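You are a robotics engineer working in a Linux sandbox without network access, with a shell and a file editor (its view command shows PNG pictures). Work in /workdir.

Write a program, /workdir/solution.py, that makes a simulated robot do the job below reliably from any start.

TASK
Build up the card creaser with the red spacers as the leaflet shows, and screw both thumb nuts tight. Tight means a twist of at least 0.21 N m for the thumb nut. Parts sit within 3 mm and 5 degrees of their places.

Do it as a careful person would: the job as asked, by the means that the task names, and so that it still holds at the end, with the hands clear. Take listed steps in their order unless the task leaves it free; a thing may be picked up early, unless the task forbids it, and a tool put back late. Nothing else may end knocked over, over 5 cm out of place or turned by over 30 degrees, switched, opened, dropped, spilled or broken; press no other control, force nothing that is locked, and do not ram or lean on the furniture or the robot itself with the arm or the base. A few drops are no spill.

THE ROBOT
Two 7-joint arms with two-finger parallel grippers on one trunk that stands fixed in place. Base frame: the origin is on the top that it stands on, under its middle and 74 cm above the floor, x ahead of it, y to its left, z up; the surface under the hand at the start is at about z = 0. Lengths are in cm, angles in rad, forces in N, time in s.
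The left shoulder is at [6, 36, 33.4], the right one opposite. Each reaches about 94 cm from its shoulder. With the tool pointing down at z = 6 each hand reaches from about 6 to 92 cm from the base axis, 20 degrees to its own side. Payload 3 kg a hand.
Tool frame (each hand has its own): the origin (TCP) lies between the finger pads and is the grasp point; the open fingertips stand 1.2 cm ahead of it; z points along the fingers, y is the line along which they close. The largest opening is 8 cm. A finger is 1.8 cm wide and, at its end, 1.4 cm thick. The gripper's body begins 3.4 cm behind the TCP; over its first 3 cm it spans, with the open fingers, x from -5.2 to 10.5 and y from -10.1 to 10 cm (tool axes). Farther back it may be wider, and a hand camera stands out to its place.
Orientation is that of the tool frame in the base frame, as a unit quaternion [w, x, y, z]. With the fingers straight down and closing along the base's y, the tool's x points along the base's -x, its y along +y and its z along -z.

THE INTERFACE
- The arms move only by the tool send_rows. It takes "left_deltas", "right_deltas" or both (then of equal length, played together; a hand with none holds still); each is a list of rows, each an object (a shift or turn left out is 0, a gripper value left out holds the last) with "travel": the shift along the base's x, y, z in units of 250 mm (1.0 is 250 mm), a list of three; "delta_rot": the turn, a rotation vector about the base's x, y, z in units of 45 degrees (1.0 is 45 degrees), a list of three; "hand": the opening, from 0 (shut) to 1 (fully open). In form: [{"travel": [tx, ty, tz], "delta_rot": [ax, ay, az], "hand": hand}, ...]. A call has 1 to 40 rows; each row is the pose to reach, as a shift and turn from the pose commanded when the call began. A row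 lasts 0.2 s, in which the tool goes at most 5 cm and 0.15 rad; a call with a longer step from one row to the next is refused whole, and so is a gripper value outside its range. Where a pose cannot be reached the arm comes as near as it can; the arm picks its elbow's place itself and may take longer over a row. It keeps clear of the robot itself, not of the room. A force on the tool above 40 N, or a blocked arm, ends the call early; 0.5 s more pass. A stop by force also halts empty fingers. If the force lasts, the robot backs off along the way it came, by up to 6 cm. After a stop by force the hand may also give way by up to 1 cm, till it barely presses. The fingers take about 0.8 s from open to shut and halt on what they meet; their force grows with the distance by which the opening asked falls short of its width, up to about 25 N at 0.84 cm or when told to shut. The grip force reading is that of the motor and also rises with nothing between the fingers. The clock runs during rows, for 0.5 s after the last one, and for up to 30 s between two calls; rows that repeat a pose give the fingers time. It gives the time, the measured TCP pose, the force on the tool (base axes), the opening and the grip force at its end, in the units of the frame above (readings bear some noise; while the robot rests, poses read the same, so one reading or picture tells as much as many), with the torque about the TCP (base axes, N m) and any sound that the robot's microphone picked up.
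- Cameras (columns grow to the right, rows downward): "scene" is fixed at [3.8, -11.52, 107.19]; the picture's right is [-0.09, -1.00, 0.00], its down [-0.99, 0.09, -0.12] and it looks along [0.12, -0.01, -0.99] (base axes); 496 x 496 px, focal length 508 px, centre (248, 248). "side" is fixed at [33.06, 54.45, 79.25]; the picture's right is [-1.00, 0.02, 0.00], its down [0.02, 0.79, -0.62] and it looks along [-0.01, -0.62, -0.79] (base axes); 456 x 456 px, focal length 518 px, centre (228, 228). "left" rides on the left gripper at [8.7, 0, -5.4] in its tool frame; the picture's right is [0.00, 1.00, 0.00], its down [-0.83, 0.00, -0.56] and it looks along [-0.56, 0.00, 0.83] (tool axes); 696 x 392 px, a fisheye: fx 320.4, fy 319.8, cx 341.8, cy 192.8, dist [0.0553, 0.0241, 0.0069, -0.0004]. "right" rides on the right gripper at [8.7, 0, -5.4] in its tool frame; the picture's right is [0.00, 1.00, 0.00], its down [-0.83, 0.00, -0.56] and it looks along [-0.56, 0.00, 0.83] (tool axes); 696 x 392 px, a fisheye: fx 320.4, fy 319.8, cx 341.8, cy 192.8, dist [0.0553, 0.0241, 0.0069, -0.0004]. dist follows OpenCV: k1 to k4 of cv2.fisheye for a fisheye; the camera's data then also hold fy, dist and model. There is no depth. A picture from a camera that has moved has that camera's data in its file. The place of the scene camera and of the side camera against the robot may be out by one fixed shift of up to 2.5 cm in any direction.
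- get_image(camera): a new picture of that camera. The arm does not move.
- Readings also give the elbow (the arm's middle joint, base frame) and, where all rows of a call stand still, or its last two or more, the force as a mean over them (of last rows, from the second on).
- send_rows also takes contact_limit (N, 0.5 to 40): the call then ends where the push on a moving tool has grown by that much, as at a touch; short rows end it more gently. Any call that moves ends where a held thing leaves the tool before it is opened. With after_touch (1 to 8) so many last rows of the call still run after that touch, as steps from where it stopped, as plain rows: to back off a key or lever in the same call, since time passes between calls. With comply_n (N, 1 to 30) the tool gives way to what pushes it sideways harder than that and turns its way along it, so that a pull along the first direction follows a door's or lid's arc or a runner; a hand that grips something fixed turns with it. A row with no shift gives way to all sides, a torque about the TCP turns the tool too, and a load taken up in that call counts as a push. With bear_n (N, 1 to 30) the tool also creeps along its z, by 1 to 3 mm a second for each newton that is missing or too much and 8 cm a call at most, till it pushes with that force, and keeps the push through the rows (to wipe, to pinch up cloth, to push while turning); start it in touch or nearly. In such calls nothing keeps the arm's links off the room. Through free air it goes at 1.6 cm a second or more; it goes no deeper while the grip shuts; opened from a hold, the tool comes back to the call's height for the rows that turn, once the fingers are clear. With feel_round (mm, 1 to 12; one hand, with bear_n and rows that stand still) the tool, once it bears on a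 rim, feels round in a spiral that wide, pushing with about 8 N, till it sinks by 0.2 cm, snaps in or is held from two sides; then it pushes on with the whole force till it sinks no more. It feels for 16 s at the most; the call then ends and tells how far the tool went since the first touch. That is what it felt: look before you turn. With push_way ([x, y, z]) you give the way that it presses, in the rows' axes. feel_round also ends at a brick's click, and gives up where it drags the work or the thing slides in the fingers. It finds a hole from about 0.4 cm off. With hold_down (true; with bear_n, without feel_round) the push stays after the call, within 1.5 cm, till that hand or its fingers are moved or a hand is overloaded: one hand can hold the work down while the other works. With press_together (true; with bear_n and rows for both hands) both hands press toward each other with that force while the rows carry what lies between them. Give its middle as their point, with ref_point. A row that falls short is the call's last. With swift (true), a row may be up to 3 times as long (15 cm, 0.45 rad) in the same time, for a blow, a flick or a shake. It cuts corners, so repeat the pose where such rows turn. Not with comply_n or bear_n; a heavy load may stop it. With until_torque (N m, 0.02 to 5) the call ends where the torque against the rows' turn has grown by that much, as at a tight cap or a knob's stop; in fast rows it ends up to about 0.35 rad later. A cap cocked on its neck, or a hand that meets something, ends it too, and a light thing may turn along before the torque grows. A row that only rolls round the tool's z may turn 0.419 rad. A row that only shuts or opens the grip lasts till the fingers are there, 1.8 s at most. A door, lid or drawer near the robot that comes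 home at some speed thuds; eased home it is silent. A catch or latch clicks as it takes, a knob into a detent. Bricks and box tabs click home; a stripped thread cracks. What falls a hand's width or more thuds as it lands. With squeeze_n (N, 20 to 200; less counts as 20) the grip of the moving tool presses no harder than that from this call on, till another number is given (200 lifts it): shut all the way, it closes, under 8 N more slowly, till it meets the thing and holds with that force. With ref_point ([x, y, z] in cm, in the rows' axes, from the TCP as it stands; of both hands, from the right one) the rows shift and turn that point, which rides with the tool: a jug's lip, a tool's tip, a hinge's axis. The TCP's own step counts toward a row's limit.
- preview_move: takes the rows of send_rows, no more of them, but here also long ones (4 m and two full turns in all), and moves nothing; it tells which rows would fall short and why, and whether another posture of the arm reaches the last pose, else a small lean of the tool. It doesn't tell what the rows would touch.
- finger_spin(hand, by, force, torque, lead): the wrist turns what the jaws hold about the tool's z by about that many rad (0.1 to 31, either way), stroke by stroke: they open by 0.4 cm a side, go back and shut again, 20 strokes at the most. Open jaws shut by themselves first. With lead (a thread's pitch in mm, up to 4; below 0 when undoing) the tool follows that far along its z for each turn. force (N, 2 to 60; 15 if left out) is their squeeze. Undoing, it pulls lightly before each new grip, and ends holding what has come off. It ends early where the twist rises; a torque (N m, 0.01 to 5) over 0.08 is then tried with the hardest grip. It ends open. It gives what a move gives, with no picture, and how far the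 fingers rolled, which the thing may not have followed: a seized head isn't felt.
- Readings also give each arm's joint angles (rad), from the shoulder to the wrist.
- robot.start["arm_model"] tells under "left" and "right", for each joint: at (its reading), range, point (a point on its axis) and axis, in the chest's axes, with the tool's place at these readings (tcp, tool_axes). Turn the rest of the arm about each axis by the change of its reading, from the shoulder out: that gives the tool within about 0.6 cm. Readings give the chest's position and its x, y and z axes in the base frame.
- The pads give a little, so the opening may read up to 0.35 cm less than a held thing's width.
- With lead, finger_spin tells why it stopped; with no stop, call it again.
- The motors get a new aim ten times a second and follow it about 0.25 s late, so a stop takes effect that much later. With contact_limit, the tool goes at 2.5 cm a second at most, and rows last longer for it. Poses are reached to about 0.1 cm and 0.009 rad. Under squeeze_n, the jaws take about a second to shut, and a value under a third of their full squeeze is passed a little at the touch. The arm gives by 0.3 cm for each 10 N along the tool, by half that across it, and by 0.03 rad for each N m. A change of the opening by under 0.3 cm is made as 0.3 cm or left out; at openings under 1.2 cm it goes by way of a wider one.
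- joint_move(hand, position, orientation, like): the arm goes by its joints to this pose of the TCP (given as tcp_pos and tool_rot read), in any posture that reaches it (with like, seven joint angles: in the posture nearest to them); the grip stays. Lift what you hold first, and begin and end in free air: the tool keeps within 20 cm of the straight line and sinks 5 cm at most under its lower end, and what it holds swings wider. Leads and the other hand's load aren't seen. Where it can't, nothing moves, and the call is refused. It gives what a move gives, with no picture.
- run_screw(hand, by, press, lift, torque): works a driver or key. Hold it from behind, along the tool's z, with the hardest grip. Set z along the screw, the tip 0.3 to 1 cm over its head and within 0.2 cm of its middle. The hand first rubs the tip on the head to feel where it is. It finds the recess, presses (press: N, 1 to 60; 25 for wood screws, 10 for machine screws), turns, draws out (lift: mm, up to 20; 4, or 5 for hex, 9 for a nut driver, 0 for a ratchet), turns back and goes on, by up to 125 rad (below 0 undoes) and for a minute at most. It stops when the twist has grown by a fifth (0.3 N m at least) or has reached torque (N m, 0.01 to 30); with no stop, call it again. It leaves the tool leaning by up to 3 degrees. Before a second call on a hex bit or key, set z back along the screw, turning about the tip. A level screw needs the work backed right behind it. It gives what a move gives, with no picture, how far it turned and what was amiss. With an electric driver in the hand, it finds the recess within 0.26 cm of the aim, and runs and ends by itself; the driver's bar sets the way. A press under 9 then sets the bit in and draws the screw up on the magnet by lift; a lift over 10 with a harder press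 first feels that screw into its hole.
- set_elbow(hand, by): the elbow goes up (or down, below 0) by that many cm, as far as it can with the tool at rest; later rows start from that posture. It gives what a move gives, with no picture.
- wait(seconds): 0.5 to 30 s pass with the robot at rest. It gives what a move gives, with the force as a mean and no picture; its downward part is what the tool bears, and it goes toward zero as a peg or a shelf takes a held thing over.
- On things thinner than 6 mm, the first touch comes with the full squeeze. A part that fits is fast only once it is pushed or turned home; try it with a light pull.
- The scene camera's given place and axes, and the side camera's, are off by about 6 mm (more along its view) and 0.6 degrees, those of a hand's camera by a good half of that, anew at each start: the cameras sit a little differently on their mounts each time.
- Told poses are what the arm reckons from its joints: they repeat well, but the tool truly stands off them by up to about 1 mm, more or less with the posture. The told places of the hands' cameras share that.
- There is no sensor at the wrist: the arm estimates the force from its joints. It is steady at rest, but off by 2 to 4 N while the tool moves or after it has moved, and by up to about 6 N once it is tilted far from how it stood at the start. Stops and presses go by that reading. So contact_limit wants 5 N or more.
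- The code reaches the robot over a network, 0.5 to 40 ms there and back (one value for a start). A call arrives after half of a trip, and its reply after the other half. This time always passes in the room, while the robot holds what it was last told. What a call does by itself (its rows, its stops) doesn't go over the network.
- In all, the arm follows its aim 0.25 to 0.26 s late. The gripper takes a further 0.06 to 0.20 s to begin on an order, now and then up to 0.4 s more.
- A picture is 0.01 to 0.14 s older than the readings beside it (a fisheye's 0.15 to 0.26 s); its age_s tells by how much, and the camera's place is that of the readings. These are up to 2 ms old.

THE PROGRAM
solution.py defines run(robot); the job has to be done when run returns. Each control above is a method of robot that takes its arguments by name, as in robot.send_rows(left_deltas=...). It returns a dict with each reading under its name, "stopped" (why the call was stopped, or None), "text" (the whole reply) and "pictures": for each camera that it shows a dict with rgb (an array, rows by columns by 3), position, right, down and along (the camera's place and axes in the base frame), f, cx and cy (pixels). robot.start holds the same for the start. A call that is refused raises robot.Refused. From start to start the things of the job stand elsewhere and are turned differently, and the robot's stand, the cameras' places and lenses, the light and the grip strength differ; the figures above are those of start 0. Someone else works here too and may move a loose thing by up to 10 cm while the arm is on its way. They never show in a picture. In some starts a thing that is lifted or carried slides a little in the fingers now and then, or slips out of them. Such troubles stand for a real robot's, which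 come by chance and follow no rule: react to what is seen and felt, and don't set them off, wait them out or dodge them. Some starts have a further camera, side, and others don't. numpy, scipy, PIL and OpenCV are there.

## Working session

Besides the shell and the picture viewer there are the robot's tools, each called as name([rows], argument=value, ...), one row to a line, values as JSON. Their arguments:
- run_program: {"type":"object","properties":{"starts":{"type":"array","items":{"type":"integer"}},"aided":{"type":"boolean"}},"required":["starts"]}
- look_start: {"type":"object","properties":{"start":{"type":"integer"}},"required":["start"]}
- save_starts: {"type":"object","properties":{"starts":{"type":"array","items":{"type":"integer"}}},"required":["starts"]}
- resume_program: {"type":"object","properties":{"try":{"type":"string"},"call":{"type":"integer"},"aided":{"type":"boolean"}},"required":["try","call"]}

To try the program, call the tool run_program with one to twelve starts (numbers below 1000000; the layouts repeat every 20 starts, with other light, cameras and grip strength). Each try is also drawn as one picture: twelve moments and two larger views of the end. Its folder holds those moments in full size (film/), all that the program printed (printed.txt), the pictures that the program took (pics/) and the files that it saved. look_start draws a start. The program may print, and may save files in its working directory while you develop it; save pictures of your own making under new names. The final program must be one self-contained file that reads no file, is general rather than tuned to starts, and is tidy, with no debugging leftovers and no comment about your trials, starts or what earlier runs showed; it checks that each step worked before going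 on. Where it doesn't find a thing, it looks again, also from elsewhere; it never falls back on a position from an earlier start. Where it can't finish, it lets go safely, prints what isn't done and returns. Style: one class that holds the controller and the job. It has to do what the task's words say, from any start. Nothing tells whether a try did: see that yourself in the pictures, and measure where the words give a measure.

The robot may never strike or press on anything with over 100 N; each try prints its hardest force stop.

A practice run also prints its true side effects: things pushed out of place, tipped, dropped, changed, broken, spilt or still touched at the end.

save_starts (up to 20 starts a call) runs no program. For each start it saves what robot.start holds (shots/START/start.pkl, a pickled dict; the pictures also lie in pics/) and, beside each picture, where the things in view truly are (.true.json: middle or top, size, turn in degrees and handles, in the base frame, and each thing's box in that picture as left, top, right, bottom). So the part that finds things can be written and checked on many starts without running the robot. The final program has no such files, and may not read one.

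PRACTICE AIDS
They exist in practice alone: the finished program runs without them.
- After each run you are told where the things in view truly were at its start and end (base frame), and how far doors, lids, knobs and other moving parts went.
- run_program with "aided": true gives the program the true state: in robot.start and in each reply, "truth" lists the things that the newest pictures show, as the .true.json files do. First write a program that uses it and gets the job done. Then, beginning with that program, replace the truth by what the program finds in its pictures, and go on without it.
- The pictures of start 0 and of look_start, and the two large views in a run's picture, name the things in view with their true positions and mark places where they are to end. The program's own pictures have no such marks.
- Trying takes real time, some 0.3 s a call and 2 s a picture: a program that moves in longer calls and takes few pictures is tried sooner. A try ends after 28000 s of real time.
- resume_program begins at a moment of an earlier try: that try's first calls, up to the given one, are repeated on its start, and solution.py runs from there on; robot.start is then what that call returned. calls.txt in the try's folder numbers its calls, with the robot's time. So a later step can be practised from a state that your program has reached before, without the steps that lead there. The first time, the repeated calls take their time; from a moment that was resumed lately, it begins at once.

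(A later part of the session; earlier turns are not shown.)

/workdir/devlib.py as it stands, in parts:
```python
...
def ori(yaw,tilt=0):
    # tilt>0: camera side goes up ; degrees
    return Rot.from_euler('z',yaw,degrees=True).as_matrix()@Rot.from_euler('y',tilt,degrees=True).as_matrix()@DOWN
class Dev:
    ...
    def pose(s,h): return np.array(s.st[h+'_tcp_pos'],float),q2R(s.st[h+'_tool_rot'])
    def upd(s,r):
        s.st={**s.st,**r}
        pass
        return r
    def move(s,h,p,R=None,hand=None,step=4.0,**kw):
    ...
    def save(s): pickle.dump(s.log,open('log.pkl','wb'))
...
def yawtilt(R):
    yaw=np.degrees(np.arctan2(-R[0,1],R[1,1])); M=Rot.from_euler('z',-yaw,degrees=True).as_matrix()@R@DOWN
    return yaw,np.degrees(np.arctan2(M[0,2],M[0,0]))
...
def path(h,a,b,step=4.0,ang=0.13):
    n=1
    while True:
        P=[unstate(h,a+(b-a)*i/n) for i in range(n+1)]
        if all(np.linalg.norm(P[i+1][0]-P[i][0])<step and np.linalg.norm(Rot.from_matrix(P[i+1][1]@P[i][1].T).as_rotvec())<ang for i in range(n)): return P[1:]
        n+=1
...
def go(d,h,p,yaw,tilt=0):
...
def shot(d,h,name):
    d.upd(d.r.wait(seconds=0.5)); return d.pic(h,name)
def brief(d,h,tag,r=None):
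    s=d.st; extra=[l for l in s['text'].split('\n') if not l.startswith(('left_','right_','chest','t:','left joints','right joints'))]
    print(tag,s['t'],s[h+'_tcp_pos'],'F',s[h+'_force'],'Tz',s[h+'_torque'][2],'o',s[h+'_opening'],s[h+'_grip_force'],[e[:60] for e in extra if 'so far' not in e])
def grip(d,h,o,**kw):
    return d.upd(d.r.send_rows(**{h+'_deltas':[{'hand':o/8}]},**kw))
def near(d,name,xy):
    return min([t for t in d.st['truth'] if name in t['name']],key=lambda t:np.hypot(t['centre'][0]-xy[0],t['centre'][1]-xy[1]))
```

```bash
cd /workdir; cat vis.py; cat kin.py; cat fitplate.py; cat bases.json; ls runs
```

```text
import numpy as np, cv2, pickle
from types import SimpleNamespace as NS
from scipy.spatial.transform import Rotation as Rot
from scipy.optimize import least_squares
def view(pic,mount=np.zeros(6)):
    v=NS(pic=pic,rgb=pic['rgb'].astype(np.float32),pos0=np.array(pic['position'],float),R0=Rot.from_matrix(np.array([pic['right'],pic['down'],pic['along']],float).T).as_matrix())
    remount(v,mount); return v
def remount(v,m):
    v.pos=v.pos0+v.R0@m[:3]; v.R=v.R0@Rot.from_rotvec(m[3:6]).as_matrix()
def proj(v,X):
    p=v.pic; c=(np.asarray(X,float)-v.pos)@v.R
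    if 'dist' not in p: return c[...,:2]/c[...,2:]*p['f']+[p['cx'],p['cy']]
    r=np.hypot(c[...,0],c[...,1])+1e-12; t=np.arctan2(r,c[...,2]); k=p['dist']; t2=t*t
    s=t*(1+t2*(k[0]+t2*(k[1]+t2*(k[2]+t2*k[3]))))/r
    return np.stack([p['f']*s*c[...,0]+p['cx'],p['fy']*s*c[...,1]+p['cy']],-1)
def rays(v,uv):
    p=v.pic; uv=np.asarray(uv,float); a=(uv[...,0]-p['cx'])/p['f']; b=(uv[...,1]-p['cy'])/p.get('fy',p['f'])
    if 'dist' not in p: return np.stack([a,b,np.ones_like(a)],-1)@v.R.T
    td=np.hypot(a,b)+1e-12; t=td.copy(); k=p['dist']
    for _ in range(12): t2=t*t; t=td/(1+t2*(k[0]+t2*(k[1]+t2*(k[2]+t2*k[3]))))
    return np.stack([np.sin(t)*a/td,np.sin(t)*b/td,np.cos(t)],-1)@v.R.T
def onplane(v,uv,z):
    d=rays(v,uv); return v.pos+d*((z-v.pos[2])/d[...,2:])
def sample(img,uv):
    return cv2.remap(img,uv[...,0].astype(np.float32),uv[...,1].astype(np.float32),cv2.INTER_LINEAR,borderMode=cv2.BORDER_REPLICATE)
def edges(v,img,X,T,w,pol=None):
    "X points, T tangents; returns found uv, normals, strength"
    uv=proj(v,X); t=proj(v,X+0.01*T)-uv; t/=np.linalg.norm(t,axis=1,keepdims=True)+1e-12
    n=np.stack([-t[:,1],t[:,0]],1)
    s=np.arange(-w-2,w+2.01,0.5)
    P=sum(sample(img,uv[:,None]+n[:,None]*s[None,:,None]+t[:,None]*k) for k in(-1,0,1))/3
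    D=P[:,4:]-P[:,:-4]; s=s[2:-2]
    D=(np.linalg.norm(D,axis=2) if D.ndim==3 else np.abs(D)) if pol is None else D*np.reshape(pol,(-1,1))
    i=np.argmax(D[:,2:-2],1)+2; k=np.arange(len(X))
    a,b,c=D[k,i-2],D[k,i],D[k,i+2]
    off=s[i]+np.clip(0.5*(a-c)/np.minimum(a-2*b+c,-1e-6),-.5,.5)
    h,wd=img.shape[:2]
    ok=(uv[:,0]>w+3)&(uv[:,0]<wd-w-4)&(uv[:,1]>w+3)&(uv[:,1]<h-w-4)&(b>=a)&(b>=c)
    return uv+n*off[:,None],n,np.where(ok,b,0)
def circle(c,r,n=24):
    a=np.arange(n)*2*np.pi/n
    return np.array(c)+r*np.stack([np.cos(a),np.sin(a),0*a],1),np.stack([-np.sin(a),np.cos(a),0*a],1)
def Rz(a): c,s=np.cos(a),np.sin(a); return np.array([[c,-s,0],[s,c,0],[0,0,1]])
import numpy as np
from scipy.spatial.transform import Rotation as Rot
from devlib import ori,SH,SG
CH=np.array([0,0,33.4])
def fk(m,q):
    "q (N,7) -> points (N,7,3), axes (N,7,3), tcp (N,3), R (N,3,3)"
    N=len(q); R=np.tile(np.eye(3),(N,1,1)); t=np.tile(CH,(N,1)); P=[];A=[]
    for j in range(7):
        a=np.array(m['axis'][j]); a=a/np.linalg.norm(a); p=np.array(m['point'][j])
        P.append(R@p+t); A.append(R@a)
        R=R@Rot.from_rotvec(np.outer(q[:,j]-m['at'][j],a)).as_matrix(); t=P[-1]-R@p
    return np.stack(P,1),np.stack(A,1),R@np.array(m['tcp'])+t,R@np.array(m['tool_axes']).T
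def ik(m,q,p,R,n=25,up=0.3):
    lo,hi=np.array(m['range']).T
    for _ in range(n):
        P,A,t,Rt=fk(m,q)
        e=np.hstack([(p-t)/30,Rot.from_matrix(R@Rt.transpose(0,2,1)).as_rotvec()])
        J=np.concatenate([np.cross(A,t[:,None]-P)/30,A],2).transpose(0,2,1)
        Ji=J.transpose(0,2,1)@np.linalg.inv(J@J.transpose(0,2,1)+1e-4*np.eye(6))
        g=np.zeros_like(q); g[:,2]=-up*q[:,2]
        dq=(Ji@(e[...,None]-J@g[...,None]))[...,0]+g
        q=np.clip(q+dq/np.maximum(1,np.abs(dq).max(1,keepdims=True)/.4),lo,hi)
    return q,np.linalg.norm(e,axis=1)*30
def spheres(m,q):
    P,A,t,R=fk(m,q); S,U,E,W,F=P[:,1],P[:,2],P[:,3],P[:,4],P[:,6]
    x,y,z=R[...,0],R[...,1],R[...,2]
    un=lambda v:v/np.linalg.norm(v,axis=-1,keepdims=True)
    fa=A[:,4]*np.sign(np.sum(A[:,4]*(W-E),-1,keepdims=True)); J7=t-20.7*z
    L=[(S+k*A[:,1],6) for k in(-7,0,7)]+[(S+(U-S)*k,6) for k in(.25,.5,.75)]+[(E+k*A[:,3],6) for k in(-5.5,0,5.5)]
    L+=[(W-k*fa,6) for k in(32,26,20)]+[(W-k*fa+o*A[:,5],r) for k,o,r in((14,6,4.5),(7,8.5,4.5),(0,8,5.5))]
    n0=len(L)
    L+=[(W,5.3),(J7,5),(J7-4.5*z,4.5),(t-14.5*z,4.8),(t-12.5*z+4.5*(y-x)*1,3)]
    L+=[(t-k*z+o*y,2.7) for k in(5.8,8.5) for o in(-7.8,-4,0,4,7.8)]+[(t+8.7*x-5.4*z,2.4),(t+5*x-7.5*z,1.5),(t-3.8*x-6*z,2.2)]+[(t+o*y-k*z,1.4) for o in(-3,3) for k in (0,2.2)]
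    return np.stack([c for c,_ in L],1),np.array([r for _,r in L]),n0
def trunk():
    L=[((0,0,z),4.5) for z in(1,4)]+[((x,0,8.5),3) for x in(-7,-3,1,5)]+[((-.37*k,0,10+k),2.7) for k in range(0,70,4)]
    for s in(1,-1):
        L+=[((6,36*s,z),r) for z,r in((1,7.5),(7,6.8),(14,6),(20,6),(26,6))]+[((x,36*s+o,1.5),6) for x in(-3,2) for o in(-3.5,3.5)]+[((-2,36*s,6),6.5)]
    return np.array([c for c,_ in L],float),np.array([r for _,r in L])
TR=trunk()
def gap(C,r,D,s): return (np.linalg.norm(C[:,:,None]-D[...,None,:,:],axis=-1)-r[:,None]-s).min((1,2))
def selfgap(m,q,other):
    C,r,n0=spheres(m,q)
    return np.minimum.reduce([gap(C[:,6:],r[6:],*TR),gap(C,r,*other),gap(C[:,n0:],r[n0:],C[:,:6],r[:6])])
def seed(h,p,yaw):
    d=p[:,:2]-SH[h]; az=np.arctan2(d[:,1],d[:,0]); q=np.tile([0,0.2,0,2.3,0,1.0,0],(len(p),1))
    q[:,0]=-SG[h]*az; q[:,6]=(SG[h]*(np.radians(yaw)-az)+5*np.pi/4)%(2*np.pi)-5*np.pi/4; return q
BOX=np.array([[-2.2,2.2,-10.2,10.2,-10.5,-3.4],[-5.2,-2,-1.9,1.9,-8,-4.1],[6.6,10.7,-1.9,1.9,-7.6,-3.3],[2,8,-.8,.8,-10,-5.5]])
def handgap(p,R,o,X,rad):
    "p (N,3), obstacle points X (M,3) with radii"
    B=np.vstack([BOX]+[[-.95,.95,*sorted((s*o/2,s*(o/2+w))),z0,z1] for s in(1,-1) for w,z0,z1 in((1.4,-.7,1.2),(2.0,-2,-.7),(2.6,-3.4,-2))])
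    L=(X-p[:,None])@R
    d=np.maximum(np.maximum(B[:,0::2]-L[:,:,None],L[:,:,None]-B[:,1::2]),0)
    d=np.linalg.norm(d,axis=-1)-rad[:,None]
    return d[:,:,:4].min((1,2)),d[:,:,4:].min((1,2))
def column(c,r,h,n=12):
    a=np.arange(n)*2*np.pi/n
    return np.array([[c[0]+r*np.cos(t),c[1]+r*np.sin(t),z] for t in a for z in np.linspace(h,0.3,max(1,int(h/1.5)+1))])
from vis import *
import sys
def model(d):
    a,b,z,dx,dy,dr,sy,sz,sr,dx2,dy2=d
    X=[];T=[];K=[]
    u=np.linspace(-.9,.9,16)[:,None]
    for k,(c,t) in enumerate([((b,0,z),(0,a,0)),((0,a,z),(-b,0,0)),((-b,0,z),(0,-a,0)),((0,-a,z),(b,0,0))]):
        X.append(np.array(c)+u*np.array(t));T.append(np.tile(np.array(t)/np.linalg.norm(t),(16,1)));K+=[k]*16
    for k,(c,r) in enumerate([((dx,dy,z),dr),((dx2,-dy2,z),dr),((0,sy,sz),sr),((0,-sy,sz),sr)]):
        x,t=circle(c,r,16);X.append(x);T.append(-t);K+=[4+k]*16
    return np.vstack(X),np.vstack(T),np.array(K)
runs=[('005_start0',(23.4,-3,0)),('005_start3',(23,8,0))]
V=[]
for ri,(run,_) in enumerate(runs):
    for n,c,p,s in pickle.load(open(f'runs/{run}/log.pkl','rb')):
        if n=='base':
            v=view(p); v.ri=ri; v.m=ri*2+(c=='right'); v.f=cv2.GaussianBlur(v.rgb[...,1]-v.rgb[...,0],(0,0),0.7); V.append(v)
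# rough base place from green mask
def rough(v):
    g=np.stack(np.meshgrid(np.arange(10,40,.2),np.arange(-20,20,.2),indexing='ij'),-1); X=np.dstack([g,np.full(g.shape[:2],1.2)])
    m=(sample(v.f,proj(v,X))>18).astype(np.uint8); m=cv2.morphologyEx(cv2.morphologyEx(m,cv2.MORPH_CLOSE,np.ones((13,13))),cv2.MORPH_OPEN,np.ones((21,21)))
    r=cv2.minAreaRect(g[m>0].astype(np.float32)); print(r); return r[0]
B=[list(rough(V[8]))+[0],list(rough(V[28]))+[0]]
d0=np.array([7.25,4.9,1.2,-3.8,2.8,.6,8.5,.7,.4,-3.8,2.8])
x=np.r_[d0,np.ravel(B),np.zeros(24)]
def place(x,v):
    X,T,K=model(x[:11]); b=x[11+3*v.ri:14+3*v.ri]; R=Rz(b[2]); remount(v,x[17+6*v.m:23+6*v.m])
    return X@R.T+[b[0],b[1],0],T@R.T,K
for w in(14,9,5,3,2,2):
    O=[]
    for v in V:
        X,T,K=place(x,v); uv,n,st=edges(v,v.f,X,T,w,pol=-1)
        out=np.cross(T,[0,0,1]); far=np.einsum('ij,ij->i',out,v.pos-X)<0
        ok=(st>7)&(far|(K>3)); O.append((uv,n,ok))
    def f(x):
        r=[np.einsum('ij,ij->i',proj(v,place(x,v)[0])-uv,n)[ok] for v,(uv,n,ok) in zip(V,O)]
        return np.concatenate(r+[(x[17:].reshape(-1,6)/[.4,.4,.4,.007,.007,.007]).ravel()*.3,(x[:11]-d0)*(30 if w>6 else .1)])
    s=least_squares(f,x,loss='cauchy',f_scale=max(.3,w/6),x_scale='jac',max_nfev=12); x=s.x
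    print(w,len(s.fun),np.median(np.abs(s.fun)).round(3),x[:11].round(3),x[11:17].round(3))
print(x[17:].reshape(-1,6).round(4))
for v,(uv,n,ok) in zip(V,O):
    r=np.einsum('ij,ij->i',proj(v,place(x,v)[0])-uv,n)[ok]; print(v.m,ok.sum(),np.median(abs(r)).round(2),end=' | ')
pickle.dump(x,open('x.pkl','wb'))
print()
for i,(v,(uv,n,ok)) in enumerate(zip(V,O)):
    X,T,K=place(x,v); c=np.r_[x[11+3*v.ri:13+3*v.ri],1.3]
    def g(p): return np.einsum('ij,ij->i',proj(v,(X-c)@Rz(p[3]).T+c+p[:3])-uv,n)[ok]
    s=least_squares(g,np.zeros(4),loss='cauchy',f_scale=.3)
    print(v.m,i%10,(s.x*[10,10,10,57.3]).round(2),np.median(abs(s.fun)).round(2),[round(float(np.median(s.fun[K[ok]==k])),1) if (K[ok]==k).sum()>3 else None for k in range(8)])
from PIL import Image
out=[]
for i in (6,16,21,36):
    v=V[i];X,T,K=place(x,v);uv,n,ok=O[i];P=proj(v,X);c=P.mean(0).astype(int);x0,y0=max(c[0]-150,0),max(c[1]-110,0)
    im=cv2.resize(v.pic['rgb'][y0:y0+220,x0:x0+300],None,fx=3,fy=3,interpolation=cv2.INTER_CUBIC)
    for p,q,o in zip(P,uv,ok):
        cv2.circle(im,tuple((((p-[x0,y0]+.5)*3-.5)*16).astype(int)),20,(255,0,0),-1,cv2.LINE_AA,4)
        if o: cv2.circle(im,tuple((((q-[x0,y0]+.5)*3-.5)*16).astype(int)),14,(0,0,255),-1,cv2.LINE_AA,4)
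    out.append(im)
Image.fromarray(np.vstack([np.hstack(out[:2]),np.hstack(out[2:])])).save('v/a.png')
{"0": [22.2, -4.4], "1": [25.6, 7.4], "2": [22.8, -2.0], "3": [24.8, 7.4], "4": [22.4, -13.4], "5": [22.8, -2.8], "6": [22.8, -3.8], "7": [23.2, -2.8], "8": [25.6, -13.8], "9": [21.6, -2.0], "10": [24.6, 8.4], "11": [22.8, -1.6], "12": [21.2, -2.2], "13": [23.8, 9.2], "14": [23.4, -12.0], "15": [23.0, -5.0], "16": [24.6, -2.0], "17": [24.0, -2.0], "18": [23.2, -13.6], "19": [22.4, 7.2]}002_start5
003_start0
004_start0
005_start0
005_start3
006_start0
007_start0
```

resume_program(try="007_start0", call=19, aided=true)

```text
start 0: the program ran to its end; ended at 124 s after 66 calls; force stops 0; side effects: crease collar is still touched; picture: runs/008_start0/film.png
truly, at the start (base frame, cm): steel collar middle [15.7, 0.8, 0.6], turned 99.0 degrees; creasing wheel middle [17.5, 22.4, 0.8], turned 59.0 degrees; long spacer middle [38.2, 26.4, 2.4], turned -80.0 degrees; creasing wheel middle [32.6, 14.7, 0.8], turned -110.0 degrees; steel collar middle [33.4, -7.4, 0.6], turned 88.0 degrees; steel collar middle [25.2, 13.5, 0.6], turned 100.0 degrees; rubber roller middle [40.4, -9.9, 0.8], turned -103.0 degrees; long spacer middle [29.6, -45.7, 2.4], turned 34.0 degrees; rubber roller middle [30.6, -14.4, 0.8], turned 89.0 degrees; steel collar middle [9.5, -24.1, 0.6], turned -140.0 degrees; shaft bridge middle [35.4, -23.8, 0.5], turned 29.0 degrees; thumb nut middle [13.7, -14.2, 0.9], turned -8.0 degrees; thumb nut middle [33.0, -36.5, 0.9], turned -2.0 degrees; creaser leaflet middle [57.3, -10.5, 13.3], turned -90.0 degrees; short spacer middle [25.0, -35.0, 1.6], turned -90.0 degrees
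truly, at the end (base frame, cm): steel collar middle [15.7, 0.8, 0.6], turned 99.0 degrees; creasing wheel middle [17.5, 22.4, 0.8], turned 59.0 degrees; long spacer middle [38.2, 26.4, 2.4], turned -80.0 degrees; creasing wheel middle [32.6, 14.7, 0.8], turned -110.0 degrees; steel collar middle [24.0, -0.1, 14.3], turned 166.0 degrees; steel collar middle [25.2, 13.5, 0.6], turned 100.0 degrees; rubber roller middle [40.4, -9.9, 0.8], turned -103.0 degrees; long spacer middle [29.6, -45.7, 2.4], turned 34.0 degrees; rubber roller middle [30.6, -14.4, 0.8], turned 89.0 degrees; steel collar middle [9.5, -24.1, 0.6], turned -140.0 degrees; shaft bridge middle [35.4, -23.8, 0.5], turned 29.0 degrees; thumb nut middle [13.7, -14.2, 0.9], turned -8.0 degrees; thumb nut middle [33.0, -36.5, 0.9], turned -2.0 degrees; short spacer middle [25.0, 29.0, 1.6], turned -90.0 degrees; creaser leaflet middle [57.3, -10.5, 13.3], turned -90.0 degrees; short spacer middle [25.0, -35.0, 1.6], turned -90.0 degrees
): the force on the tool changed ']
      [ 0.    0.01 -0.76] 2
1 -0.3 [23.48 -0.39 15.03] 72.7 [23.48, -0.29, 12.43] F [1.2, 2.5, 0.0] Tz 0.0 o 2.7 24.9 ['stopped in row 9 (left hand): the force on the tool changed ']
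      [ 0.02  0.11 -0.7 ] 10
1 0.4 [23.49  0.31 15.01] 76.9 [23.52, 0.1, 12.96] F [1.1, -4.7, -3.1] Tz -0.12 o 2.67 24.8 ['stopped in row 8 (left hand): the force on the tool changed ']
      [-0.03 -0.05 -0.64] 10
0 0.05 [23.56 -0.17 14.97] 81.2 [23.54, -0.1, 12.94] F [0.6, 2.5, -2.3] Tz -0.18 o 2.67 25.4 ['stopped in row 8 (left hand): the force on the tool changed ']
      [ 0.    0.01 -0.64] 10
0 -0.05 [23.47 -0.15 15.  ] 85.7 [23.52, -0.11, 12.31] F [0.5, -0.7, -3.0] Tz -0.15 o 2.67 25.0 ['stopped in row 9 (left hand): the force on the tool changed ']
      [ 0.01  0.04 -0.64] 10
0 0.1 [23.64 -0.04 15.01] 90.2 [23.51, -0.12, 12.24] F [0.1, 0.0, -2.0] Tz -0.1 o 2.67 24.7 ['stopped in row 9 (left hand): the force on the tool changed ']
      [-0.01  0.01 -0.57] 8
0 -0.1 [23.45 -0.2  15.06] 94.5 [23.44, -0.08, 12.88] F [1.0, -0.7, -1.2] Tz -0.14 o 2.67 25.0 ['stopped in row 8 (left hand): the force on the tool changed ']
      [-0.02 -0.03 -0.63] 8
0 0.15 [23.64 -0.15 15.03] 99.1 [23.51, -0.12, 12.16] F [-4.6, -0.3, -3.1] Tz -0.15 o 2.67 24.7 ['stopped in row 9 (left hand): the force on the tool changed ']
      [ 0.03  0.05 -0.64] 7
0 -0.15 [23.31 -0.08 14.97] 103.4 [23.38, -0.09, 12.95] F [2.0, 0.7, -2.9] Tz -0.15 o 2.67 25.1 ['stopped in row 8 (left hand): the force on the tool changed ']
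      [-0.07  0.02 -0.64] 7
0 0.2 [23.64 -0.17 15.02] 107.7 [23.58, -0.07, 12.83] F [-3.2, 0.3, -0.1] Tz -0.06 o 2.67 24.6 ['stopped in row 8 (left hand): the force on the tool changed ']
      [-0.01  0.01 -0.56] 7
0 -0.2 [23.22 -0.12 15.01] 112.0 [23.34, -0.07, 12.99] F [1.8, 0.1, -0.1] Tz 0.03 o 2.67 24.9 ['stopped in row 8 (left hand): the force on the tool changed ']
      [ 0.01  0.04 -0.66] 7
0 0.3 [23.79 -0.15 14.99] 116.1 [23.78, -0.12, 13.14] F [0.3, 0.5, -0.6] Tz -0.01 o 2.67 24.9 ['stopped in row 7 (left hand): the force on the tool changed ']
      [ 0.04 -0.02 -0.63] 7
0 -0.3 [23.21 -0.13 14.97] 120.1 [23.31, -0.1, 13.09] F [0.7, 1.4, -1.0] Tz -0.15 o 2.67 24.7 ['stopped in row 8 (left hand): the force on the tool changed ']
      [-0.01  0.01 -0.59] 7
0 0.4 [23.94 -0.12 14.97] 123.2 [23.92, -0.14, 14.71] F [-2.3, -0.2, -0.4] Tz -0.09 o 2.67 24.8 ['stopped in row 3 (left hand): the force on the tool changed ']
      [ 0.05  0.06 -0.66] 7
```

View /workdir/start0/pics/000_side.png

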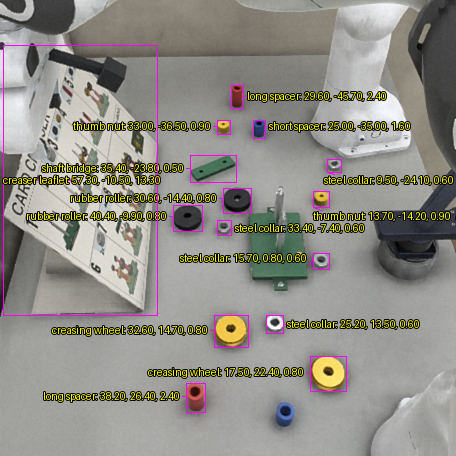

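```bash
cd /workdir; cut -c1-130 runs/008_start0/printed.txt | head -24; cat runs/007_start0/calls.txt | cut -c1-150| sed -n 172,210p
```

```text
1 0.05 [23.55 -0.12 14.98] 29.8 [23.5, -0.09, 11.33] F [0.0, -2.3, 1.0] Tz -0.09 o 2.73 25.3 []
      [-0.02  0.02 -0.77] 0
1 -0.05 [23.5  -0.14 14.95] 34.7 [23.48, -0.15, 11.36] F [-0.1, 2.7, 1.4] Tz -0.02 o 2.73 25.0 []
      [-0.01 -0.06 -0.83] 1
1 0.1 [2.345e+01 2.000e-02 1.498e+01] 39.6 [23.5, -0.11, 11.32] F [-1.2, -3.2, 0.2] Tz -0.05 o 2.73 25.0 []
      [ 0.06 -0.03 -0.83] 1
1 -0.1 [23.53 -0.28 15.02] 44.6 [23.49, -0.14, 11.33] F [0.3, 0.9, 0.3] Tz -0.03 o 2.73 25.1 []
      [ 0.01 -0.04 -0.73] 1
1 0.15 [23.54  0.05 14.95] 49.5 [23.5, -0.13, 11.33] F [-0.6, -1.4, 0.5] Tz 0.03 o 2.73 25.0 []
      [-0.01  0.02 -0.75] 1
1 -0.15 [23.51 -0.29 15.04] 54.5 [23.51, -0.17, 11.31] F [0.3, 3.1, 1.3] Tz 0.14 o 2.73 24.9 []
      [ 0.05 -0.04 -0.72] 4
1 0.2 [23.5   0.08 14.96] 59.4 [23.52, -0.11, 11.43] F [0.3, -4.8, 1.4] Tz -0.07 o 2.73 24.5 []
      [ 0.   -0.06 -0.77] 0
1 -0.2 [23.55 -0.3  14.95] 64.4 [23.5, -0.21, 12.31] F [1.3, 2.7, -1.0] Tz -0.1 o 2.73 25.0 ['stopped in row 9 (left hand): the fo
      [-0.02  0.06 -0.73] 5
1 0.3 [23.46  0.16 14.97] 68.4 [23.47, 0.13, 13.29] F [-0.1, 0.4, -0.6] Tz -0.05 o 2.73 24.7 ['stopped in row 6 (left hand): the f
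      [ 0.    0.01 -0.76] 2
1 -0.3 [23.48 -0.39 15.03] 72.7 [23.48, -0.29, 12.43] F [1.2, 2.5, 0.0] Tz 0.0 o 2.7 24.9 ['stopped in row 9 (left hand): the forc
      [ 0.02  0.11 -0.7 ] 10
1 0.4 [23.49  0.31 15.01] 76.9 [23.52, 0.1, 12.96] F [1.1, -4.7, -3.1] Tz -0.12 o 2.67 24.8 ['stopped in row 8 (left hand): the fo
      [-0.03 -0.05 -0.64] 10
0 0.05 [23.56 -0.17 14.97] 81.2 [23.54, -0.1, 12.94] F [0.6, 2.5, -2.3] Tz -0.18 o 2.67 25.4 ['stopped in row 8 (left hand): the f
      [ 0.    0.01 -0.64] 10
172 189.1 s get_image
173 190.4 s send_rows
174 191.5 s send_rows
175 192.7 s send_rows
176 193.7 s wait
177 193.7 s get_image
178 193.7 s get_image
179 196.0 s send_rows
180 196.7 s send_rows
181 198.4 s send_rows
182 199.4 s wait
183 199.4 s get_image
184 200.9 s send_rows
185 201.9 s wait
186 201.9 s get_image
187 203.1 s send_rows
188 204.1 s wait
189 204.1 s get_image
190 206.2 s send_rows
191 208.5 s send_rows
192 209.8 s send_rows
193 210.8 s wait
194 210.8 s get_image
195 211.7 s send_rows
196 212.7 s wait
197 212.7 s get_image
198 275.2 s finger_spin
199 350.1 s finger_spin
200 365.9 s finger_spin
201 367.2 s send_rows
202 367.9 s send_rows
203 369.4 s send_rows
204 370.4 s wait
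205 370.4 s get_image
206 370.5 s get_image
```

```bash
cd /workdir; cat > solution.py <<'EOF'
import sys,time; sys.path.insert(0,'/workdir')
from devlib import *
np.set_printoptions(precision=2,suppress=True)
def run(robot):
    d=Dev(robot); h='left'
    C=np.array([23.48,-2.975])
    go(d,h,[36,-16,24],-90); shot(d,h,'b')
    t=near(d,'bridge',(40,-19)); print(t)
    c=t['centre']; yaw=t['turn'] if 'turn' in t else 31
    yaw=31-180
    go(d,h,[c[0],c[1],10],yaw); grip(d,h,5); shot(d,h,'over')
    go(d,h,[c[0],c[1],1.35],yaw); shot(d,h,'at'); grip(d,h,0); brief(d,h,'grip')
    d.move(h,[c[0],c[1],18],step=2.5); go(d,h,[*C,16],-90); shot(d,h,'hover')
    t=near(d,'bridge',C); print(t['centre']-d.pose(h)[0],t)
    off=(t['centre']-d.pose(h)[0])[:2]
    for ox,oy,a in [(0,0,0),(.1,0,0),(0,.1,0),(0,0,2),(-.15,0,0),(0,-.15,0),(0,0,-3),(.2,0,0),(0,.2,0),(.3,0,0),(0,0,0)]:
        S=C-off+[ox,oy]
        d.move(h,[*S,15.0],ori(-90+a),step=1); d.upd(robot.wait(seconds=.5))
        d.move(h,[*S,12.6],ori(-90+a),step=0.4,contact_limit=8); brief(d,h,f'{ox} {oy} {a}')
        if (ox,oy,a)==(0,0,0): shot(d,h,'down')
        d.move(h,[*S,15],ori(-90+a),step=1); shot(d,h,'up')
        t=near(d,'bridge',C); print('     ',(t['centre']-d.pose(h)[0]).round(2),t['tilt'])
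    d.move(h,[*S,12.6],ori(-90+a),step=0.4,contact_limit=8); grip(d,h,4); d.move(h,[*S,18],ori(-90),step=1); shot(d,h,'after')
    print(near(d,'bridge',C))
    d.save()
EOF
sed -n 1,3p runs/007_start0/printed.txt | cut -c1-300; python3 -c "
import pickle
L=pickle.load(open('runs/007_start0/log.pkl','rb'))
print(L[0][3]['truth'][0])"
```

```text
collar grip 17.2 [33.4, -7.42, 1.4] F [1.2, 1.1, -0.5] Tz -0.13 o 2.73 24.5 []
hover 26.1 [23.44, -0.12, 14.97] F [-0.1, -0.5, -2.1] Tz -0.09 o 2.73 25.1 []
{'name': 'steel collar', 'centre': [23.4, -0.1, 14.2], 'size': [2.8, 2.8, 1.2], 'yaw': 178.0, 'tilt': 0, 'foot_top_z': [13.6, 14.8]}
{'name': 'steel collar', 'centre': [15.7, 0.8, 0.6], 'size': [2.8, 2.8, 1.2], 'yaw': 99.0, 'tilt': 0, 'foot_top_z': [0.0, 1.2]}
```

resume_program(try="007_start0", call=178, aided=true)

```text
start 0: the program ran to its end; ended at 273 s after 90 calls; force stops 1, the hardest at 40 N; side effects: none; picture: runs/009_start0/film.png
truly, at the start (base frame, cm): steel collar middle [15.7, 0.8, 0.6], turned 99.0 degrees; creasing wheel middle [17.5, 22.4, 0.8], turned 59.0 degrees; long spacer middle [38.2, 26.4, 2.4], turned -80.0 degrees; creasing wheel middle [32.6, 14.7, 0.8], turned -110.0 degrees; steel collar middle [33.4, -7.4, 0.6], turned 88.0 degrees; steel collar middle [25.2, 13.5, 0.6], turned 100.0 degrees; rubber roller middle [40.4, -9.9, 0.8], turned -103.0 degrees; long spacer middle [29.6, -45.7, 2.4], turned 34.0 degrees; rubber roller middle [30.6, -14.4, 0.8], turned 89.0 degrees; steel collar middle [9.5, -24.1, 0.6], turned -140.0 degrees; shaft bridge middle [35.4, -23.8, 0.5], turned 29.0 degrees; thumb nut middle [13.7, -14.2, 0.9], turned -8.0 degrees; thumb nut middle [33.0, -36.5, 0.9],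 turned -2.0 degrees; creaser leaflet middle [57.3, -10.5, 13.3], turned -90.0 degrees; short spacer middle [25.0, -35.0, 1.6], turned -90.0 degrees
truly, at the end (base frame, cm): steel collar middle [15.7, 0.8, 0.6], turned 99.0 degrees; creasing wheel middle [17.5, 22.4, 0.8], turned 59.0 degrees; long spacer middle [23.5, -0.2, 6.6], turned -169.0 degrees; creasing wheel middle [23.5, -0.1, 3.4], turned -47.0 degrees; steel collar middle [23.5, -0.2, 11.2], turned 102.0 degrees; rubber roller middle [23.5, -0.2, 9.8], turned -104.0 degrees; long spacer middle [29.6, -45.7, 2.4], turned 34.0 degrees; rubber roller middle [23.5, -5.8, 2.2], turned -148.0 degrees; steel collar middle [9.5, -24.1, 0.6], turned -140.0 degrees; shaft bridge middle [23.5, -2.9, 12.4], turned 90.0 degrees; thumb nut middle [13.7, -14.2, 0.9], turned -8.0 degrees; thumb nut middle [33.0, -36.5, 0.9], turned -2.0 degrees; creaser leaflet middle [57.3, -10.5, 13.3], turned -90.0 degrees; short spacer middle [25.0, 29.0, 1.6], turned -90.0 degrees; short spacer middle [25.0, -35.0, 1.6], turned -90.0 degrees
{'name': 'shaft bridge', 'centre': [40.5, -19.0, 0.5], 'size': [9.4, 3.0, 1.0], 'yaw': 31.0, 'tilt': 0, 'foot_top_z': [0.0, 1.0]}
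grip 205.0 [40.51, -19.04, 1.38] F [-0.9, -0.6, -1.5] Tz 0.02 o 2.96 25.1 []
[-0.01  0.03 -0.81] {'name': 'shaft bridge', 'centre': [23.4, -3.0, 15.2], 'size': [9.4, 3.0, 1.0], 'yaw': 90.0, 'tilt': 0, 'foot_top_z': [14.6, 15.7]}
0 0 0 214.2 [23.55, -3.05, 13.24] F [0.9, 0.0, -0.5] Tz 0.04 o 2.96 25.2 ['stopped in row 7 (left hand): the force on the tool changed ']
      [-0.03 -0.02 -0.83] 0
0.1 0 0 220.8 [23.58, -3.02, 13.22] F [-0.2, 0.7, 0.6] Tz -0.11 o 2.96 24.8 ['stopped in row 7 (left hand): the force on the tool changed ']
      [-0.05  0.02 -0.77] 0
0 0.1 0 226.4 [23.52, -2.93, 13.21] F [-0.4, -1.4, -0.7] Tz 0.03 o 2.96 24.7 ['stopped in row 7 (left hand): the force on the tool changed ']
      [ 0.02  0.04 -0.77] 1
0 0 2 231.9 [23.51, -3.05, 13.14] F [1.3, 1.8, 2.2] Tz -0.06 o 2.96 24.2 ['stopped in row 7 (left hand): the force on the tool changed ']
      [-0.02  0.07 -0.77] 0
-0.15 0 0 236.5 [23.36, -2.99, 14.84] F [2.2, 0.0, -2.0] Tz -0.04 o 2.96 24.5 ['stopped in row 2 (left hand): the force on the tool changed ']
      [-0.05 -0.02 -0.71] 1
0 -0.15 0 241.0 [23.53, -3.19, 14.85] F [0.1, -0.7, -1.2] Tz -0.13 o 2.96 25.2 ['stopped in row 3 (left hand): the force on the tool changed ']
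      [ 0.02  0.05 -0.73] 0
0 0 -3 245.5 [23.49, -3.03, 14.77] F [0.8, -0.8, -2.5] Tz -0.1 o 2.96 25.1 ['stopped in row 3 (left hand): the force on the tool changed ']
      [ 0.05  0.06 -0.67] 1
0.2 0 0 249.9 [23.75, -2.98, 14.77] F [-0.5, -1.6, -0.9] Tz -0.15 o 2.96 24.9 ['stopped in row 2 (left hand): the force on the tool changed ']
      [-0.01  0.08 -0.59] 1
0 0.2 0 254.4 [23.53, -2.75, 14.71] F [1.4, 0.9, -1.3] Tz -0.11 o 2.96 25.0 ['stopped in row 3 (left hand): the force on the tool changed ']
      [ 0.03  0.1  -0.51] 2
0.3 0 0 259.0 [23.87, -2.95, 14.56] F [0.3, -0.3, -1.0] Tz -0.06 o 2.96 24.6 ['stopped in row 3 (left hand): the force on the tool changed ']
      [ 0.05  0.08 -0.43] 2
0 0 0 264.6 [23.47, -3.04, 12.92] F [1.6, -0.4, -0.1] Tz 0.01 o 2.96 24.9 ['stopped in row 7 (left hand): the force on the tool changed ']
      [ 0.    0.11 -0.52] 2
{'name': 'shaft bridge', 'centre': [23.5, -2.9, 12.4], 'size': [9.4, 3.0, 1.0], 'yaw': 90.0, 'tilt': 0, 'foot_top_z': [11.9, 12.9]}
```

```bash
cd /workdir; python3 -c "
import pickle
L=pickle.load(open('runs/007_start0/log.pkl','rb'))
print([t for t in L[-2][3]['truth'] if 'nut' in t['name']])
print(L[-2][3].keys())"; tail -12 runs/007_start0/printed.txt | cut -c1-420; ls runs/007_start0; cat mont.py
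```

```text
[{'name': 'thumb nut', 'centre': [23.5, -0.1, 13.8], 'size': [2.8, 2.8, 1.8], 'yaw': -34.0, 'tilt': 0, 'foot_top_z': [12.9, 14.7]}, {'name': 'thumb nut', 'centre': [33.0, -36.5, 0.9], 'size': [2.8, 2.8, 1.8], 'yaw': -2.0, 'tilt': 0, 'foot_top_z': [0.0, 1.8]}]
dict_keys(['stopped', 'text', 't', 'left_tcp_pos', 'left_tool_rot', 'left_force', 'left_torque', 'left_opening', 'left_grip_force', 'left_joint angles', 'left_elbow', 'right_tcp_pos', 'right_tool_rot', 'right_force', 'right_torque', 'right_opening', 'right_grip_force', 'right_joint angles', 'right_elbow', 'chest position', 'chest axes', 'truth', 'arm_model', 'left_mean force', 'right_mean force', "right joints allow a turn about the tool's z of", "left joints allow a turn about the tool's z of", 'stopped in row 11 (left hand)', 'stopped in row 8 (left hand)', 'stops so far', 'stopped in row 5 (left hand)', 'stopped in row 2 (left hand)', 'fingers rolled', 'strokes', 'taken'])
right_elbow: [-6.29, -33.22, 63.51]
left joints al
down 211.7 [23.5, -0.13, 15.03] F [1.7, -1.2, -1.6] Tz -0.04 o 2.7 24.8 ['stops so far: 1, the hardest at 40 N', "stopped in row 2 (left hand): the force on the tool changed by as much as was asked; the commanded pose now lies on the row's line, as far along as the tool got"]
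{'name': 'thumb nut', 'centre': [23.5, -0.1, 14.5], 'size': [2.8, 2.8, 1.8], 'yaw': 41.0, 'tilt': 0, 'foot_top_z': [13.6, 15.4]}
spin 275.2 [23.49, -0.18, 14.68] F [1.3, -1.4, -2.2] Tz -0.12 o 4.18 0.0 ['stops so far: 1, the hardest at 40 N', 'fingers rolled: 18.5', 'strokes: 7']
STOPPED the twist at the wrist rose to the torque asked for
spin 350.1 [23.53, -0.11, 14.45] F [0.1, 0.2, -0.3] Tz -0.04 o 4.21 0.1 ['stops so far: 1, the hardest at 40 N', 'fingers rolled: 13.98', 'strokes: 8', 'stopped: the twist at the wrist rose to the torque asked for']
STOPPED the twist at the wrist rose to the torque asked for
spin 365.9 [23.53, -0.12, 14.45] F [-0.1, 0.7, -0.4] Tz -0.23 o 4.21 0.1 ['stops so far: 1, the hardest at 40 N', 'fingers rolled: 0.925', 'strokes: 2', 'stopped: the twist at the wrist rose to the torque asked for']
open 367.2 [23.53, -0.12, 14.45] F [-0.1, 0.5, -0.5] Tz -0.22 o 3.71 0.0 ['stops so far: 1, the hardest at 40 N']
up 369.4 [23.48, -0.12, 20.02] F [1.3, -0.4, -3.1] Tz -0.17 o 3.71 0.0 ['stops so far: 1, the hardest at 40 N']
{'name': 'thumb nut', 'centre': [23.5, -0.1, 13.8], 'size': [2.8, 2.8, 1.8], 'yaw': -34.0, 'tilt': 0, 'foot_top_z': [12.9, 14.7]}
calls.txt
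film
film.png
log.pkl
pics
printed.txt
solution.py
import sys
from PIL import Image
def mont(files,out,cols=3,rot=False,scale=1):
    ims=[Image.open(f).convert('RGB') for f in files]
    if scale!=1: ims=[i.resize((int(i.width*scale),int(i.height*scale)),Image.LANCZOS) for i in ims]
    w=max(i.width for i in ims);h=max(i.height for i in ims)
    im=Image.new('RGB',(w*cols,h*((len(ims)+cols-1)//cols)))
    for k,i in enumerate(ims): im.paste(i.rotate(180) if rot else i,((k%cols)*w,(k//cols)*h))
    im.save(out)
if __name__=='__main__':
    mont(sys.argv[4:],sys.argv[1],int(sys.argv[2]),False,float(sys.argv[3]))
def montlog(run,out,sel,cols=3,scale=1):
    import pickle,numpy as np
    L=pickle.load(open(f'runs/{run}/log.pkl','rb'))
    ims=[Image.fromarray(L[i][2]['rgb']) for i in sel]
    ims=[i.resize((int(i.width*scale),int(i.height*scale)),Image.LANCZOS) for i in ims]
    w=max(i.width for i in ims);h=max(i.height for i in ims)
    im=Image.new('RGB',(w*cols,h*((len(ims)+cols-1)//cols)))
    for k,i in enumerate(ims): im.paste(i,((k%cols)*w,(k//cols)*h))
    im.save(out)
```

```bash
cd /workdir; python3 -c "
from PIL import Image
import numpy as np
ims=[np.array(Image.open(f'shots/{i}/pics/000_scene.png').convert('RGB').resize((300,300),Image.LANCZOS)) for i in range(20)]
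Image.fromarray(np.vstack([np.hstack(ims[r*5:r*5+5]) for r in range(4)])).save('v/a.png')"; ls shots/1/pics
```

```text
000_left.json
000_left.png
000_left.true.json
000_right.json
000_right.png
000_right.true.json
000_scene.json
000_scene.png
000_scene.true.json
000_side.json
000_side.png
000_side.true.json
```

View /workdir/v/a.png

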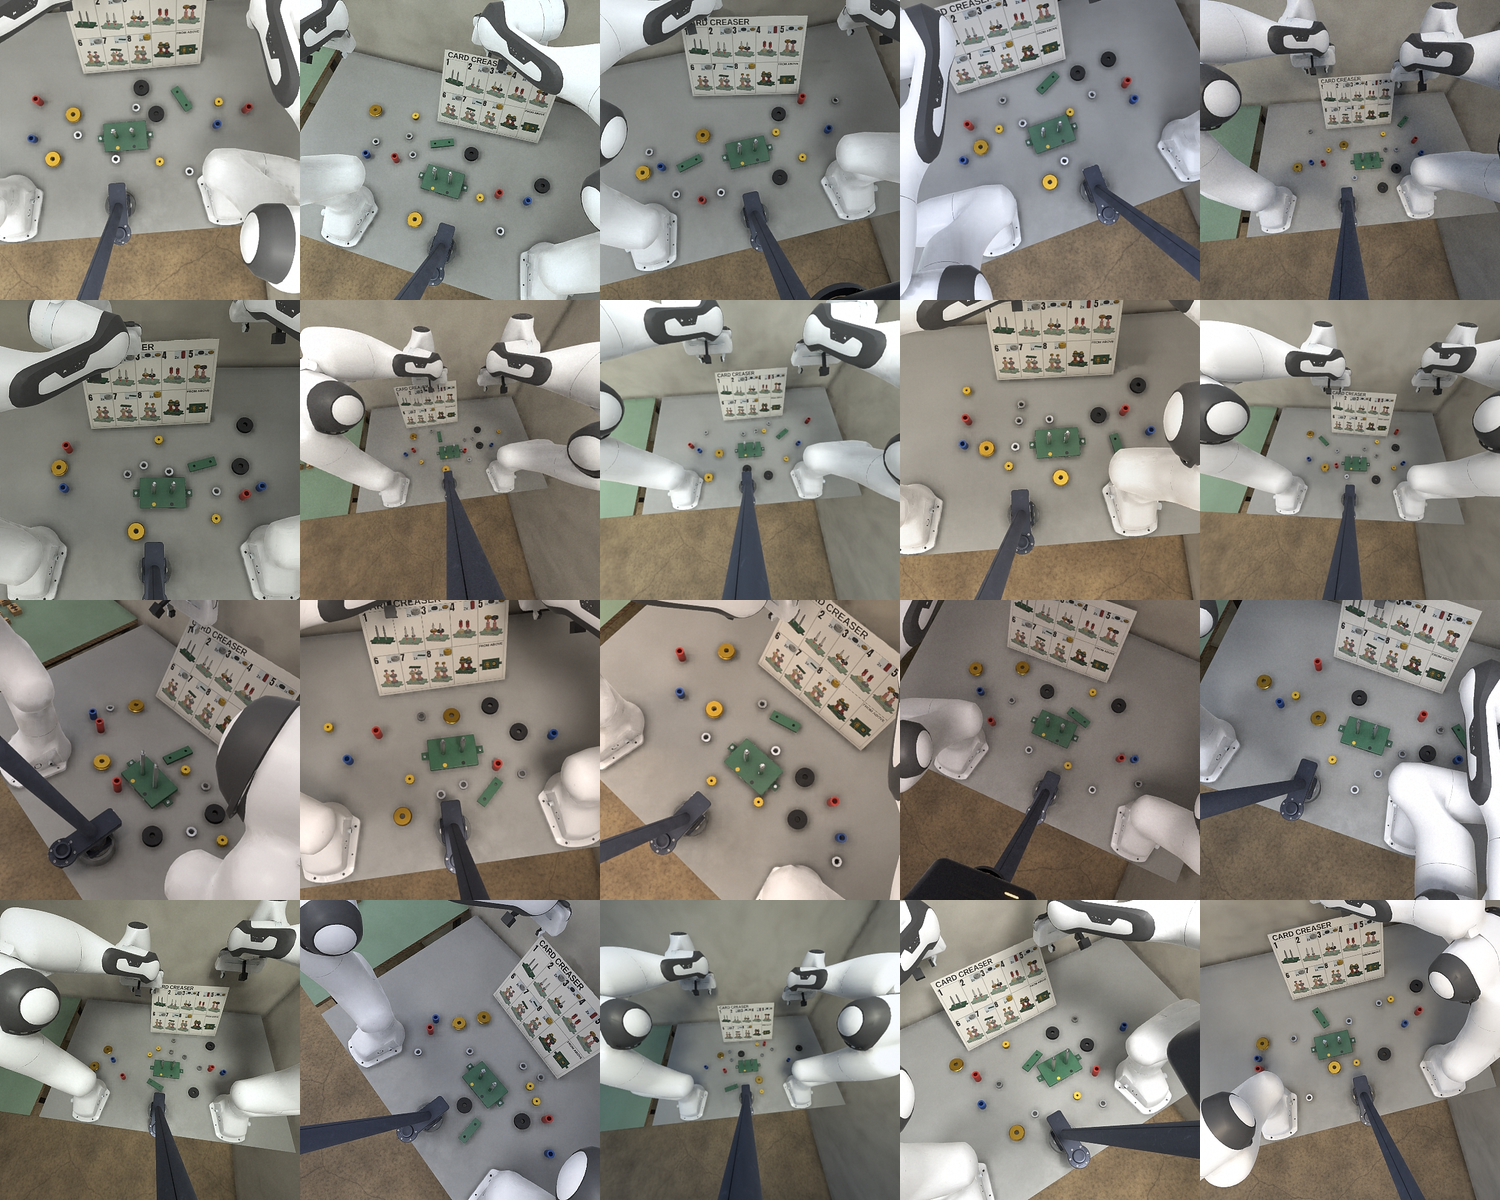

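```bash
cd /workdir; tail -2 runs/009_start0/calls.txt; cat > solution.py <<'EOF'
import sys,time; sys.path.insert(0,'/workdir')
from devlib import *
np.set_printoptions(precision=2,suppress=True)
def run(robot):
    d=Dev(robot); h='left'
    L=np.array([23.48,-0.125])
    d.move(h,[23.5,-3,24],step=2)
    go(d,h,[16,-14,24],-120); shot(d,h,'b')
    c=near(d,'nut',(13,-14))['centre']
    go(d,h,[c[0],c[1],10],-180); grip(d,h,4.2); shot(d,h,'over')
    go(d,h,[c[0],c[1],1.5],-180); shot(d,h,'at'); grip(d,h,0); brief(d,h,'grip')
    d.move(h,[c[0],c[1],20],step=2.5); go(d,h,[*L,20],-90); go(d,h,[*L,16.5],-90); shot(d,h,'hover')
    t=near(d,'nut',L); print(t['centre']-d.pose(h)[0],t)
    for ox,oy in [(0,0),(.1,0),(0,.2),(.3,0),(.12,.08)]:
        S=L+[ox,oy]
        d.move(h,[*S,15.8],ori(-90),step=1); d.upd(robot.wait(seconds=.5))
        d.move(h,[*S,14.2],ori(-90),step=0.2,contact_limit=6); brief(d,h,f'{ox} {oy}'); shot(d,h,'down')
        t=near(d,'nut',L); print('     ',t['centre'],t['tilt'])
    for i in range(4):
        r=d.upd(robot.finger_spin(hand=h,by=31,lead=1.25,torque=0.3)); brief(d,h,'spin'); print(r['stopped'],[l for l in r['text'].split('\n') if 'allow' in l])
        shot(d,h,'spin'); t=near(d,'nut',L); print('     ',t['centre'],t['tilt'],t['yaw'])
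        if r['stopped']: break
    p,R=d.pose(h); print(yawtilt(R),d.st['left_joint angles'])
    d.save()
EOF
```

```text
267 273.4 s wait
268 273.4 s get_image
```

resume_program(try="009_start0", call=268, aided=true)

```text
start 0: the program ran to its end; ended at 447 s after 48 calls; force stops 0; side effects: none; picture: runs/010_start0/film.png
truly, at the start (base frame, cm): steel collar middle [15.7, 0.8, 0.6], turned 99.0 degrees; creasing wheel middle [17.5, 22.4, 0.8], turned 59.0 degrees; long spacer middle [38.2, 26.4, 2.4], turned -80.0 degrees; creasing wheel middle [32.6, 14.7, 0.8], turned -110.0 degrees; steel collar middle [33.4, -7.4, 0.6], turned 88.0 degrees; steel collar middle [25.2, 13.5, 0.6], turned 100.0 degrees; rubber roller middle [40.4, -9.9, 0.8], turned -103.0 degrees; long spacer middle [29.6, -45.7, 2.4], turned 34.0 degrees; rubber roller middle [30.6, -14.4, 0.8], turned 89.0 degrees; steel collar middle [9.5, -24.1, 0.6], turned -140.0 degrees; shaft bridge middle [35.4, -23.8, 0.5], turned 29.0 degrees; thumb nut middle [13.7, -14.2, 0.9], turned -8.0 degrees; thumb nut middle [33.0, -36.5, 0.9], turned -2.0 degrees; creaser leaflet middle [57.3, -10.5, 13.3], turned -90.0 degrees; short spacer middle [25.0, -35.0, 1.6], turned -90.0 degrees
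truly, at the end (base frame, cm): steel collar middle [15.7, 0.8, 0.6], turned 99.0 degrees; creasing wheel middle [17.5, 22.4, 0.8], turned 59.0 degrees; long spacer middle [23.5, -0.2, 6.6], turned -169.0 degrees; creasing wheel middle [23.5, -0.1, 3.4], turned -47.0 degrees; steel collar middle [23.5, -0.2, 11.2], turned 102.0 degrees; rubber roller middle [23.5, -0.2, 9.8], turned -104.0 degrees; long spacer middle [29.6, -45.7, 2.4], turned 34.0 degrees; rubber roller middle [23.5, -5.8, 2.2], turned -148.0 degrees; steel collar middle [9.5, -24.1, 0.6], turned -140.0 degrees; shaft bridge middle [23.5, -2.9, 12.4], turned 90.0 degrees; thumb nut middle [23.5, -0.1, 13.8], turned -6.0 degrees; thumb nut middle [33.0, -36.5, 0.9], turned -2.0 degrees; short spacer middle [25.0, 29.0, 1.6], turned -90.0 degrees; creaser leaflet middle [57.3, -10.5, 13.3], turned -90.0 degrees; short spacer middle [25.0, -35.0, 1.6], turned -90.0 degrees
grip 286.2 [13.73, -14.2, 1.51] F [-0.4, 1.2, -0.5] Tz -0.01 o 2.7 25.1 []
[ 0.03 -0.06 -0.58] {'name': 'thumb nut', 'centre': [23.5, -0.2, 16.0], 'size': [2.8, 2.8, 1.8], 'yaw': 81.0, 'tilt': 0, 'foot_top_z': [15.1, 16.9]}
0 0 297.2 [23.49, -0.13, 15.08] F [0.2, -0.9, 0.6] Tz 0.14 o 2.7 24.5 ['stopped in row 5 (left hand): the force on the tool changed ']
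      [23.5, -0.1, 14.5] 0
0.1 0 301.4 [23.5, -0.06, 15.26] F [-4.3, 0.3, -0.3] Tz -0.14 o 2.67 24.8 ['stopped in row 4 (left hand): the force on the tool changed ']
      [23.5, -0.2, 14.5] 0
0 0.2 305.6 [23.49, -0.05, 15.31] F [-0.9, -0.2, -0.2] Tz -0.12 o 2.67 25.2 ['stopped in row 5 (left hand): the force on the tool changed ']
      [23.5, -0.1, 14.5] 0
0.3 0 309.3 [23.5, -0.06, 15.31] F [-1.2, -0.1, -0.2] Tz -0.15 o 2.67 24.8 ['stopped in row 3 (left hand): the force on the tool changed ']
      [23.5, -0.2, 14.5] 0
0.12 0.08 313.4 [23.51, -0.06, 15.32] F [-4.3, 0.1, 0.6] Tz -0.15 o 2.67 25.3 ['stopped in row 4 (left hand): the force on the tool changed ']
      [23.5, -0.1, 14.5] 0
spin 377.7 [23.53, -0.19, 14.91] F [-0.7, -0.3, -1.5] Tz -0.07 o 4.18 0.1 ['fingers rolled: 19.373', 'strokes: 7']
None []
      [23.5, -0.2, 14.1] 0 44.0
spin 446.2 [23.53, -0.13, 14.75] F [0.3, -0.5, -1.4] Tz -0.06 o 4.18 0.1 ['fingers rolled: 13.073', 'strokes: 7', 'stopped: the twist at the wrist rose to the torque asked for']
the twist at the wrist rose to the torque asked for []
      [23.5, -0.1, 13.8] 0 -6.0
(np.float64(-111.59985977013879), np.float64(-0.5457050759082694)) [-0.67, 0.389, 1.674, 2.686, -0.721, 0.609, -0.316]
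```

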